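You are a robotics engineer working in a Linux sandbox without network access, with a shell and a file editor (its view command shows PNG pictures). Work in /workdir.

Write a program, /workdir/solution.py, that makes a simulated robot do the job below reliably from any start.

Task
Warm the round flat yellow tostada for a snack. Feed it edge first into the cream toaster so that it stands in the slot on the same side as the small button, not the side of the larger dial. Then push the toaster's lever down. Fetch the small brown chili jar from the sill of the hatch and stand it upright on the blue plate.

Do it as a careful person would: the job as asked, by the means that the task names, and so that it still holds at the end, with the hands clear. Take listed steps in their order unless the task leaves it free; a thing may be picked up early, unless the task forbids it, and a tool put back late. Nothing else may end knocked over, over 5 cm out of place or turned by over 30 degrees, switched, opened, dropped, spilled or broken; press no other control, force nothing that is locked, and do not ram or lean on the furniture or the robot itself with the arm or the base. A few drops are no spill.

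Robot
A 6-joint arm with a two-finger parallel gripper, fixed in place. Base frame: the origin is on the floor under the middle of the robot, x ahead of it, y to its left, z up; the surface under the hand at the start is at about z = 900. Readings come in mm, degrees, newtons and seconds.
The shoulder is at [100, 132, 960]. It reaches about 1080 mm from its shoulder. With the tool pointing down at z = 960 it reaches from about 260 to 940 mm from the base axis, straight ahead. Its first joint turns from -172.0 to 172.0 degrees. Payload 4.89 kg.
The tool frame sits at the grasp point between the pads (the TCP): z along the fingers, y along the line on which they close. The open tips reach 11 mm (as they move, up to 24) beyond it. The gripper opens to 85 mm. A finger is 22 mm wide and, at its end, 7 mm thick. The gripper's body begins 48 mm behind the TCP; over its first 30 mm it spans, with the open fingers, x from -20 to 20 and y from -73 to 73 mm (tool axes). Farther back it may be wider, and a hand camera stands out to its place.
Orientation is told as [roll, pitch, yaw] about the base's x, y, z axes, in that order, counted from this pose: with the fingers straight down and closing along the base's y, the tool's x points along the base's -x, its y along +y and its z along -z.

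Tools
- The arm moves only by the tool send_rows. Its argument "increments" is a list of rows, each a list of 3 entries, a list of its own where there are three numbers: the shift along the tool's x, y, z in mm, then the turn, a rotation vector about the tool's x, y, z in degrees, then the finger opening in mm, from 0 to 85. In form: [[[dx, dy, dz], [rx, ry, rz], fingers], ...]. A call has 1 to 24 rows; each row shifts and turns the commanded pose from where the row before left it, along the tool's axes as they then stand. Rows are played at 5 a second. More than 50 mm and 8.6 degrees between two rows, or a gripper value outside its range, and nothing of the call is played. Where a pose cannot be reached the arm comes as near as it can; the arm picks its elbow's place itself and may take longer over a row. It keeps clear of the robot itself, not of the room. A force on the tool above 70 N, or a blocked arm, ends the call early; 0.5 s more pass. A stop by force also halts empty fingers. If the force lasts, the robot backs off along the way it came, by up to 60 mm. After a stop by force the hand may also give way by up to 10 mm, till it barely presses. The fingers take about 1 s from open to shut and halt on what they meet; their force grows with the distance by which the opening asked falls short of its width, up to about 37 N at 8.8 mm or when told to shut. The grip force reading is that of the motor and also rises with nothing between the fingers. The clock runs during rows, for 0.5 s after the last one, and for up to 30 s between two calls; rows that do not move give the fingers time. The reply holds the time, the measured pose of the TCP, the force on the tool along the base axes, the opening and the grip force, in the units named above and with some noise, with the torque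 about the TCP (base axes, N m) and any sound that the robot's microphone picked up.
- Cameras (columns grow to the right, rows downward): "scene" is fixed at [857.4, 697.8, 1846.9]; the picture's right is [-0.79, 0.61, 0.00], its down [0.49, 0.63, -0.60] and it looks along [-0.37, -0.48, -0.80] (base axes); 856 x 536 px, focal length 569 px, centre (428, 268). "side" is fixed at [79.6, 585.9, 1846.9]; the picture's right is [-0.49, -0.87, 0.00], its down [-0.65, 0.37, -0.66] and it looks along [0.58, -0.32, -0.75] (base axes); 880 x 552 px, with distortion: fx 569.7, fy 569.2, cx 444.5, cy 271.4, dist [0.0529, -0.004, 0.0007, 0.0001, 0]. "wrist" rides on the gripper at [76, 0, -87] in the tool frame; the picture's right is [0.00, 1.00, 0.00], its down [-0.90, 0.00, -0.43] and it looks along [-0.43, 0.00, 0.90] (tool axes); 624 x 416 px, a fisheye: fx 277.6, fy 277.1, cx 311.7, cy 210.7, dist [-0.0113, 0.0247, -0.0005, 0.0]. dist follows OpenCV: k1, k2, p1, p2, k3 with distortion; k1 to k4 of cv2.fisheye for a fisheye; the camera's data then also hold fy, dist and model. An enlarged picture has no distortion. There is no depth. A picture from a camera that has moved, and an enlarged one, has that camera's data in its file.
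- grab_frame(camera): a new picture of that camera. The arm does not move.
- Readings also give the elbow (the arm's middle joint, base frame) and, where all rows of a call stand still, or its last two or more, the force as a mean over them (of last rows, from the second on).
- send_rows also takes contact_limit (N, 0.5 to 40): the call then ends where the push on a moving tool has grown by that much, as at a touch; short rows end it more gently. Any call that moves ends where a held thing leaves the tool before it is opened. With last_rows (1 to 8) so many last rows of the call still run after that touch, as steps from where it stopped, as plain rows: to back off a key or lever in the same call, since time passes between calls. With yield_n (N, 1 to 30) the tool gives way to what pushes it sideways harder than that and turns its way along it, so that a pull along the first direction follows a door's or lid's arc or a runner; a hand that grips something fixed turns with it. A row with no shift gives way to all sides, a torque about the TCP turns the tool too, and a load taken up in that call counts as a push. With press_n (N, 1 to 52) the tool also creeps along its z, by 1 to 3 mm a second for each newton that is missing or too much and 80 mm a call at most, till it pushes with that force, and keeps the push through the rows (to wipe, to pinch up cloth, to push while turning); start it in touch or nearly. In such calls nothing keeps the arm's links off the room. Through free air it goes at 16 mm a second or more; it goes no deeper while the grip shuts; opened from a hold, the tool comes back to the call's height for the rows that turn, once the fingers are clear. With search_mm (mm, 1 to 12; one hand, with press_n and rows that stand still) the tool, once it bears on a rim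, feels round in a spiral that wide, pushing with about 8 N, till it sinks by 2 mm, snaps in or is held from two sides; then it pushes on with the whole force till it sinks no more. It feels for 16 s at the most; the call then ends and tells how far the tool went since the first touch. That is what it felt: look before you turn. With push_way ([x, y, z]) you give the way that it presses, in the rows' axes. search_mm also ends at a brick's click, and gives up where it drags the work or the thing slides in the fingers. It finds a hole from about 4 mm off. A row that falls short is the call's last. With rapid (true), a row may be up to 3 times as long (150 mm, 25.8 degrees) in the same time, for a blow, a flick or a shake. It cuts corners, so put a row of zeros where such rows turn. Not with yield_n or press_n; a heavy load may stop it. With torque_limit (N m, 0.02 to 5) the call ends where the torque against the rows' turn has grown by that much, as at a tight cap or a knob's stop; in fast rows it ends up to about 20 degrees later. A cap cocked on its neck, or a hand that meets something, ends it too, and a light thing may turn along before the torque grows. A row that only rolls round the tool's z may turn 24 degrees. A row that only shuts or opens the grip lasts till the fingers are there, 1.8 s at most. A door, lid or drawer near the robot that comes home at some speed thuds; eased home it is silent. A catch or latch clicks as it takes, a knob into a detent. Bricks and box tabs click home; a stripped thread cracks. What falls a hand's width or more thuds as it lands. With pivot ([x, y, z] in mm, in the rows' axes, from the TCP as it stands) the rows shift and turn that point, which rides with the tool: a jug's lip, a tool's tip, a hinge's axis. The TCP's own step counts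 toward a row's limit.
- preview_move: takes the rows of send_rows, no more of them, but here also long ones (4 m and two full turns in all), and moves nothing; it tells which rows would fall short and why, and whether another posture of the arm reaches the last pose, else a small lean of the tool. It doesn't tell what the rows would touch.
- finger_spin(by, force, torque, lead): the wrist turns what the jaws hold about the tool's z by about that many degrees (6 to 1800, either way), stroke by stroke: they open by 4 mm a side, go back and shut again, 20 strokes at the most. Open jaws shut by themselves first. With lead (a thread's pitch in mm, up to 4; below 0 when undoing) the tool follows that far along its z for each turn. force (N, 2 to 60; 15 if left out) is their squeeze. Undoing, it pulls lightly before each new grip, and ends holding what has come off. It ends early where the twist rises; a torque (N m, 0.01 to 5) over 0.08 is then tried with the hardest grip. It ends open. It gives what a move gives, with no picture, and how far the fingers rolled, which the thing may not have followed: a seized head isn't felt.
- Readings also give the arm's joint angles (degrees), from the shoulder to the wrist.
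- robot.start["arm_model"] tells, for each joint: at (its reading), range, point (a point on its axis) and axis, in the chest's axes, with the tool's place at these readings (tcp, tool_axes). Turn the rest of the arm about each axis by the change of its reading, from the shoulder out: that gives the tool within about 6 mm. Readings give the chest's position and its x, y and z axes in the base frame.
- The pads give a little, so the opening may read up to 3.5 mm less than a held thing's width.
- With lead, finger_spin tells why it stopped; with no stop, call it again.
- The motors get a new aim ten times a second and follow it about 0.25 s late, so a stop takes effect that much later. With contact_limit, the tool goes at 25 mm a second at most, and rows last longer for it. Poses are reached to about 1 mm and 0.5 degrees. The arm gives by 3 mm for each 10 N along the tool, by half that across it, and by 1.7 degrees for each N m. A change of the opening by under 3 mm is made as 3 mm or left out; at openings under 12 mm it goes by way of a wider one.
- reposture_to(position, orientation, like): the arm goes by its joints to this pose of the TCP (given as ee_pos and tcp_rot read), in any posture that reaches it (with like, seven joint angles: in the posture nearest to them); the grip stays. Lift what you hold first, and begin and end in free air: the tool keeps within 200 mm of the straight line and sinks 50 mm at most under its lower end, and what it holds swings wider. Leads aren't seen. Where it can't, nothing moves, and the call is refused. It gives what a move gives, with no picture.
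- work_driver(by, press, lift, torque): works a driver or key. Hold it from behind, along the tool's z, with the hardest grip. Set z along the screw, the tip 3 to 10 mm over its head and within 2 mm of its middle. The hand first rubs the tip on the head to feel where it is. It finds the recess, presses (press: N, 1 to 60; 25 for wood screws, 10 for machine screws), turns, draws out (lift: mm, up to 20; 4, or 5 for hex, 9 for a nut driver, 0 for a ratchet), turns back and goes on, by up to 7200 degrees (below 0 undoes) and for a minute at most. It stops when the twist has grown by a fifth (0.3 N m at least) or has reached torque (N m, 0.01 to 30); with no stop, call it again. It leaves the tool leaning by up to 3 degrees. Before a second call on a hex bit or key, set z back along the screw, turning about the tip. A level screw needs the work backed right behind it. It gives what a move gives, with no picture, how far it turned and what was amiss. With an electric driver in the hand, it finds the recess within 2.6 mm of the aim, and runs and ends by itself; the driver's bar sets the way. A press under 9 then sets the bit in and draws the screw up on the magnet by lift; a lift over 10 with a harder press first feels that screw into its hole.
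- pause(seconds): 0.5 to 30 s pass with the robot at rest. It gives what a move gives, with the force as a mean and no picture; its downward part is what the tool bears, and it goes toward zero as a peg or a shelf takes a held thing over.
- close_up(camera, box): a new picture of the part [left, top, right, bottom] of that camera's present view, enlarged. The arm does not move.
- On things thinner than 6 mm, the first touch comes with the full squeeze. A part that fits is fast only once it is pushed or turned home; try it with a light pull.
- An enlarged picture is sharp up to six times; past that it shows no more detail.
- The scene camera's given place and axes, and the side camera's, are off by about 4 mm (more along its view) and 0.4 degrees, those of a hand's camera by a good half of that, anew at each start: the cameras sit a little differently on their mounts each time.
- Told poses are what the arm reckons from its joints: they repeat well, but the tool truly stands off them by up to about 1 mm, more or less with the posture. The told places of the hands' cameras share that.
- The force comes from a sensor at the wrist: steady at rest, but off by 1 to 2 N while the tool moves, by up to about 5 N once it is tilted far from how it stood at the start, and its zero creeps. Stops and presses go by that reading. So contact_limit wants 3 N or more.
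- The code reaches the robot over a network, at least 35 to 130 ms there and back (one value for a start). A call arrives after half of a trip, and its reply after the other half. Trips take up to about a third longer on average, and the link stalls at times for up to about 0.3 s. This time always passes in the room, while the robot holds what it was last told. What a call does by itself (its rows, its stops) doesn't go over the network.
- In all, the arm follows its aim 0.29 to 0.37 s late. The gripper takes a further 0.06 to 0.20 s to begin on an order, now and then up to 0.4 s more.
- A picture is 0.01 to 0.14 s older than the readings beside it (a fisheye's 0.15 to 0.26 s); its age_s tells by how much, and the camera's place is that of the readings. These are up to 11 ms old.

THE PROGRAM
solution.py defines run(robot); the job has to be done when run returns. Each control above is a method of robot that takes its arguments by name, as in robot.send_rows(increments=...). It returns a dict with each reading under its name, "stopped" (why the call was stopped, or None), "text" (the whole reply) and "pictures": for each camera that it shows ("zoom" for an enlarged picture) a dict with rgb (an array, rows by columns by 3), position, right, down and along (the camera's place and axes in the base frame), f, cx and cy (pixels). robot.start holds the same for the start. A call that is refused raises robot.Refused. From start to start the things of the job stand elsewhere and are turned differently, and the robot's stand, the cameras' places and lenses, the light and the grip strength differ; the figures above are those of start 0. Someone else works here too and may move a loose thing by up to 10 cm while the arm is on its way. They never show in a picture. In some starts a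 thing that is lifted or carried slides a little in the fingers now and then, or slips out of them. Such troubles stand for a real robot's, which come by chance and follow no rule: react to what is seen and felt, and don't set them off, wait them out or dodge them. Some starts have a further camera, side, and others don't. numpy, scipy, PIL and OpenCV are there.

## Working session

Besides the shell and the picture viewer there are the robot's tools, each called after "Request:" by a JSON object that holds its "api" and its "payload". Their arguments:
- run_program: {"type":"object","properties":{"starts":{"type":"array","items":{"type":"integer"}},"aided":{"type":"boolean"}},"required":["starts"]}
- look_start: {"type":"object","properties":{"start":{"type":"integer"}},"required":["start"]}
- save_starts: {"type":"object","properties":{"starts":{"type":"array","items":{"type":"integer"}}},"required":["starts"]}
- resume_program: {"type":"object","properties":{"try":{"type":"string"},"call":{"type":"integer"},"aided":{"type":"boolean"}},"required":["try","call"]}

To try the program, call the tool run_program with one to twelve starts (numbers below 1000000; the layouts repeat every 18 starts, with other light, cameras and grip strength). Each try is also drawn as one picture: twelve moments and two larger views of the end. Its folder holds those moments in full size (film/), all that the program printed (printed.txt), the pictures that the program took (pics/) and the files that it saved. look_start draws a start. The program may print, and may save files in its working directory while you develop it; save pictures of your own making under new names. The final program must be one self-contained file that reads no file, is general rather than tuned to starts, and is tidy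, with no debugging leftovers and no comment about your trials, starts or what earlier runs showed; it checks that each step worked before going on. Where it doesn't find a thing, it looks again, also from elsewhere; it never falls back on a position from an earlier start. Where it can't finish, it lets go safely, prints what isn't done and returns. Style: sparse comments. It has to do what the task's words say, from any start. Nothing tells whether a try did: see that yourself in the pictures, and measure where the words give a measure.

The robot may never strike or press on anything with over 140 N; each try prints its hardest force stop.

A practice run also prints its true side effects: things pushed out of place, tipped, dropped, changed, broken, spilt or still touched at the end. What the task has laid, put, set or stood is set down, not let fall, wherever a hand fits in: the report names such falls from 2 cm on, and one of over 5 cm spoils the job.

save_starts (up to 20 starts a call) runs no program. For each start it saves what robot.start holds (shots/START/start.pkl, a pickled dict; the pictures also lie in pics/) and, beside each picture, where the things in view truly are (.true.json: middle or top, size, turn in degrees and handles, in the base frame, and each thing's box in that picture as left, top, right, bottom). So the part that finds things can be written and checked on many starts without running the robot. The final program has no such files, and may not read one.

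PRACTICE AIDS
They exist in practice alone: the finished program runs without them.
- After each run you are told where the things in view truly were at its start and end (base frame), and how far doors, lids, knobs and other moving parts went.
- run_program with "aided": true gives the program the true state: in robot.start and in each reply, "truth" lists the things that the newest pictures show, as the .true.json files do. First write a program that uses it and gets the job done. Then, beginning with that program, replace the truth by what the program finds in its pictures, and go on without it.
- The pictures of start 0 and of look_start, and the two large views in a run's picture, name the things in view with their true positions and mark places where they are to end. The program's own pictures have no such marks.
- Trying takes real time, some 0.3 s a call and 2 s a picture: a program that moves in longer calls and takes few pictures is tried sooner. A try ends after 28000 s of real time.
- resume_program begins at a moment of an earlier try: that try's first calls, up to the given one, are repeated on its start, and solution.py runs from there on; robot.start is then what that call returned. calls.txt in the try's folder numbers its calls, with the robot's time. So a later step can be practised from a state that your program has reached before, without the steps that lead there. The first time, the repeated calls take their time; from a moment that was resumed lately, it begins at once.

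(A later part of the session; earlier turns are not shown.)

View /tmp/films042_a.png

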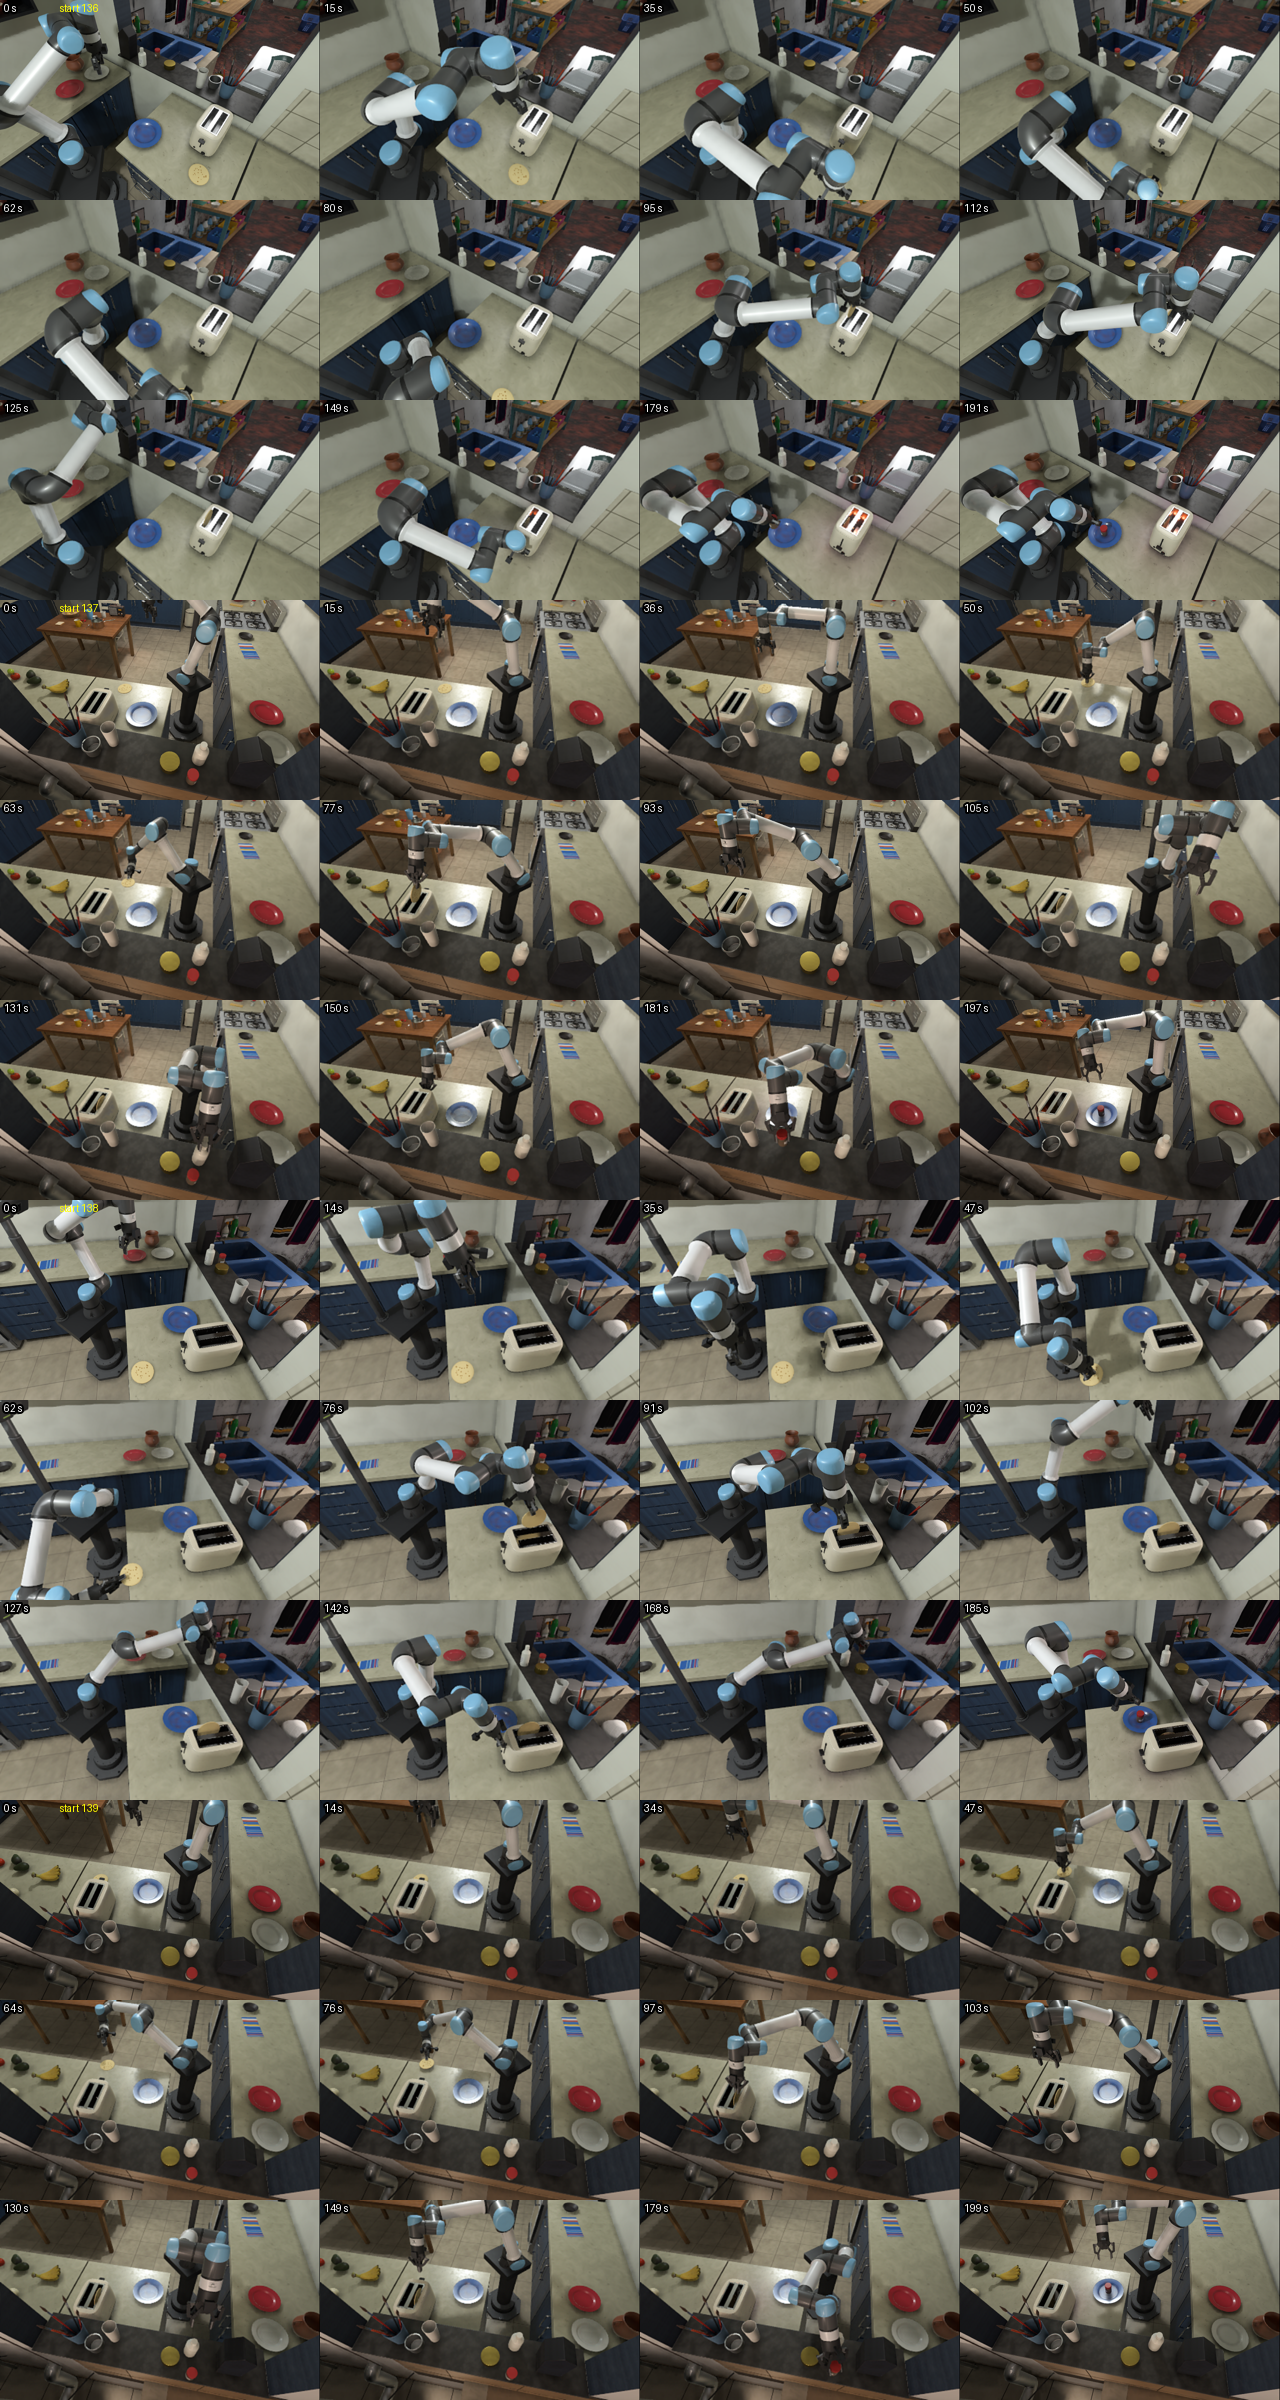

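View /tmp/films042_b.png

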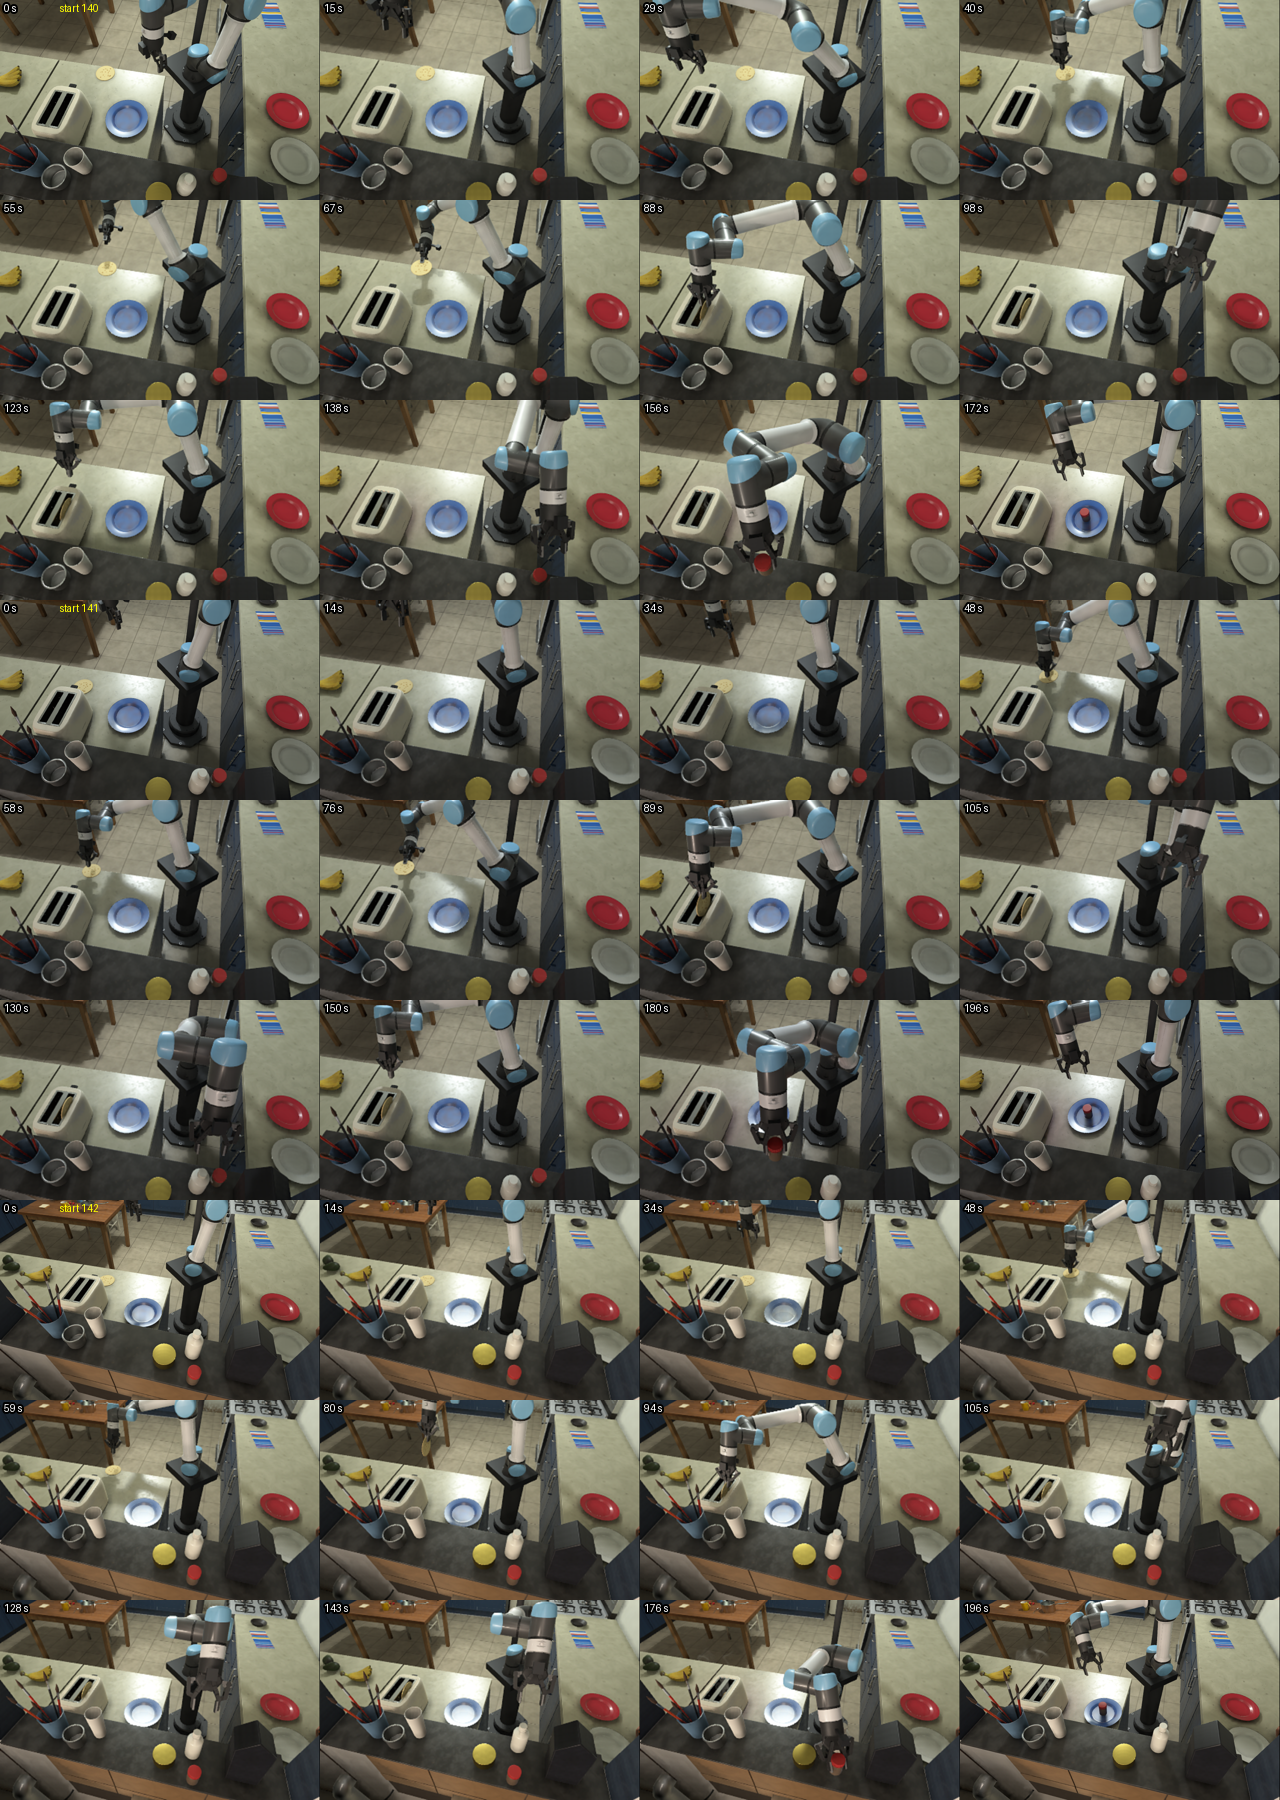

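View /tmp/films042_c.png

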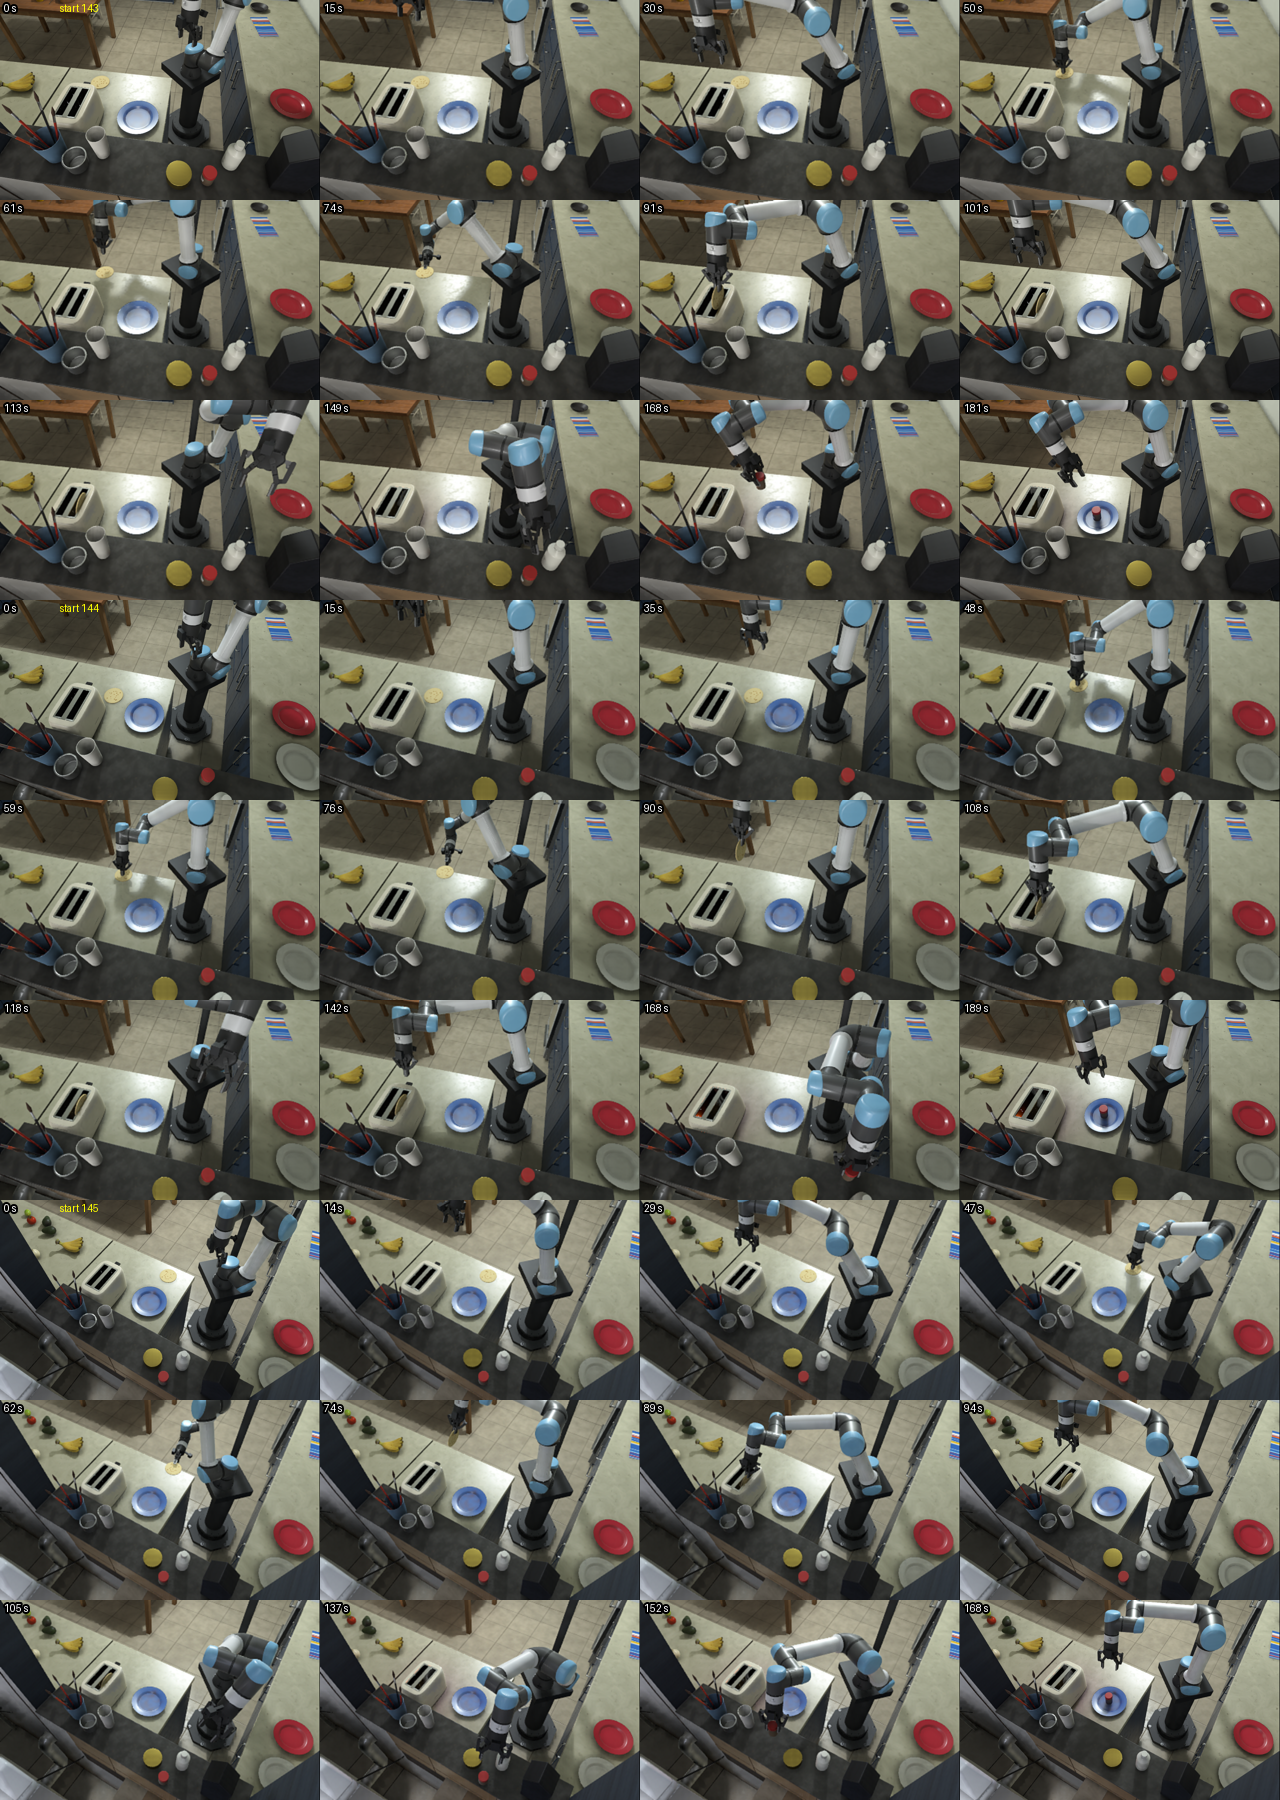

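```bash
cd /workdir && cmp solution.py runs/042_start146/solution.py && echo "solution.py is the version that ran"; sed -n 1135,1270p solution.py; grep -n "SMALL_SHIFT" solution.py
```

```text
solution.py is the version that ran
    # The tostada

    def study_edge(self):
        inward = self.toaster.axis
        for back in (240, 330, 420):
            eye = at_height(self.tostada - back * inward, COUNTER + 330)
            view = self.look_from(eye, at_height(eye + 200 * inward, COUNTER), inward)
            self.edge = find_edge(view, at_height(self.tostada - back / 2 * inward, COUNTER), inward, back / 2)
            if self.edge is not None:
                point, inward = self.edge
                self.solids["counter"] = box(at_height(point + 1000 * inward, 0), inward,
                                             (1000, 2000, COUNTER + PLATE_HEIGHT))
                return
        raise Failed("the counter's edge is not seen")

    def side_grasp(self, centre):
        """A level tool orientation that reaches a tostada at the edge, well away from the wrist's dead point."""
        for skew, flip in itertools.product((12, 0, 20, -12, 28), (1, -1)):
            z = turn(UP, skew) @ self.edge[1]
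            R = frame(z, flip * np.cross(UP, z))
            postures = [self.kin.inverse(centre + offset, R)
                        for offset in (-45 * z, -130 * z, 110 * UP - 130 * z, 110 * UP + 40 * z)]
            if all(q is not None and abs(q[4] - 90) < 70 for q in postures):
                return R
        return None

    def overhang_spot(self):
        point, inward = self.edge
        nearest = self.tostada + ((point - self.tostada) @ inward + 14) * inward
        for shift in sorted(range(-240, 241, 20), key=abs):
            spot = nearest + shift * np.cross(UP, inward)
            from_plate = np.linalg.norm((np.linspace(self.tostada, spot) - self.plate)[:, :2], axis=1)
            clear = from_plate.min() > min(from_plate[0] - 3, PLATE_RADIUS + TOSTADA_RADIUS + 5)
            if clear and np.linalg.norm((spot - self.kin.base)[:2]) > 340 and self.side_grasp(spot) is not None:
                return spot
        raise Failed("no part of the counter's edge is in reach")

    def slide_to_edge(self):
        """Draws the tostada along with the fingertips until it juts out over the edge."""
        arm, inward = self.arm, self.edge[1]
        R = frame(leaning(inward, 22), -inward)
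        tcp_from_tip = 4 * UP - fingertip(0) * R[:, 2]
        arm.opening = 0.0
        spot = self.overhang_spot()
        self.go(self.posture(self.tostada + 18 * inward + tcp_from_tip + 120 * UP, R))
        for _ in range(16):
            seen = find_disc(self.look(), self.tostada, 130, TOSTADA_RADIUS, yellowness)
            if seen is None:
                self.line(arm.p + 150 * UP - 40 * inward, R)
                seen = find_disc(self.look(), self.tostada, 200, TOSTADA_RADIUS, yellowness)
            if seen is None:
                raise Failed("the tostada is no longer seen")
            if np.linalg.norm(seen - self.tostada) > 40:
                self.tostada = seen
                spot = self.overhang_spot()
            self.tostada = seen
            way = spot - seen
            if abs(way @ inward) < 3.5 and np.linalg.norm(way) < 25:
                return
            hover = seen + 18 * inward + tcp_from_tip + 45 * UP
            if np.linalg.norm(hover - arm.p) > 30:
                self.line(hover, R)
                continue
            self.line(hover - 35 * UP, R, pace=20)
            if not self.touch_down(22, R):
                raise Failed("the tostada is not felt")
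            self.must(arm.line(arm.p + way * min(1, 90 / np.linalg.norm(way)), R, pace=4.5,
                               press_n=5, push_way=(R.T @ -UP).tolist()))
            self.tostada = at_height(arm.p - tcp_from_tip - 18 * inward, seen[2])
            self.line(arm.p + 45 * UP, R, pace=25)
        raise Failed("the tostada does not follow the fingers")

    def pick_tostada(self):
        arm, (point, inward) = self.arm, self.edge
        centre = self.tostada - 2 * UP
        R = self.side_grasp(centre)
        if R is None:
            raise Failed("the tostada cannot be reached from the side")
        z = R[:, 2]
        short = ((centre - point) @ inward + 7 + 11 * abs(R[:, 0] @ inward)) / (z @ inward)
        pinch = centre - (short + fingertip(0)) * z
        self.line(arm.p + 60 * UP - 60 * inward)
        arm.opening = 26.0
        self.go(self.posture(centre - 130 * z + 110 * UP, R))
        self.line(pinch - 55 * z, R)
        arm.settle(pinch - 55 * z, R)
        self.must(arm.line(pinch, R, pace=5, contact_limit=5))
        arm.settle(pinch, R)
        self.grip((2.5, 9), rod((0, 0, 45), (0, 0, 55), TOSTADA_RADIUS))
        self.line(pinch + 18 * UP, R, pace=8)
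        self.line(pinch + 110 * UP + 85 * z, R, pace=25)
        self.in_hand = np.array([0, 0, short + fingertip(0)])

    def feed_tostada(self):
        arm, toaster, held = self.arm, self.toaster, self.in_hand
        # Set down leaning a little toward one wall, it stays steep instead of toppling across the wide slot.
        slot, lean = toaster.at(-2, toaster.slot_side * SLOT_OFFSET + 10, 0), turn(toaster.axis, -6)
        over = slot + (TOSTADA_RADIUS + 30) * UP
        ways = [lean @ frame(leaning(toaster.axis, 22), flip * toaster.axis) for flip in (1, -1)]
        ways = [(q, R) for R in ways if (q := self.kin.inverse(over - 290 * toaster.axis - R @ held, R)) is not None]
        if not ways:
            raise Failed("the slot is out of reach")
        q, R = min(ways, key=lambda way: abs(way[0] - arm.q).max())
        self.go(q, pace=35)
        self.line(over - R @ held, R, pace=35)
        arm.settle(over - R @ held, R)
        slid = slid_across(self.look(), arm.p + R @ held, R)
        if abs(slid) > 4:
            held = held + [slid, 0, 0]
            self.line(over - R @ held, R, pace=10)
        seated = slot + (TOSTADA_RADIUS - SLOT_DEPTH + 1) * UP - R @ held
        self.touch_down(arm.p[2] - seated[2], R, limit=4)
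        if not self.holds() or arm.p[2] > seated[2] + 35:
            self.line(over - R @ held, R, pace=15)
            self.toaster = None
            raise Failed("the tostada does not go into the slot")
        self.release(20)
        self.line(arm.p - 75 * R[:, 2], R, pace=15)

    def load_toaster(self):
        if self.toaster is None:
            self.study_toaster()
        if not self.holds():
            if self.in_hand is not None and in_slot(self.look_at_slots(self.toaster), self.toaster):
                return
            self.search_tostada()
            self.search_plate()
            if self.edge is None:
                self.study_edge()
            self.slide_to_edge()
            self.pick_tostada()
        self.feed_tostada()
        self.arm.opening = 85.0
        if not in_slot(self.look_at_slots(self.toaster), self.toaster):
            raise Failed("the tostada is not seen in its slot")

26:JAR_OPENING, BOTTLE_OPENING, SMALL_SHIFT = 68.0, 64.0, 42.0
1339:                far = np.linalg.norm(self.shifted() + shift) > SMALL_SHIFT
1531:        while np.linalg.norm(self.shifted()) > SMALL_SHIFT:
```

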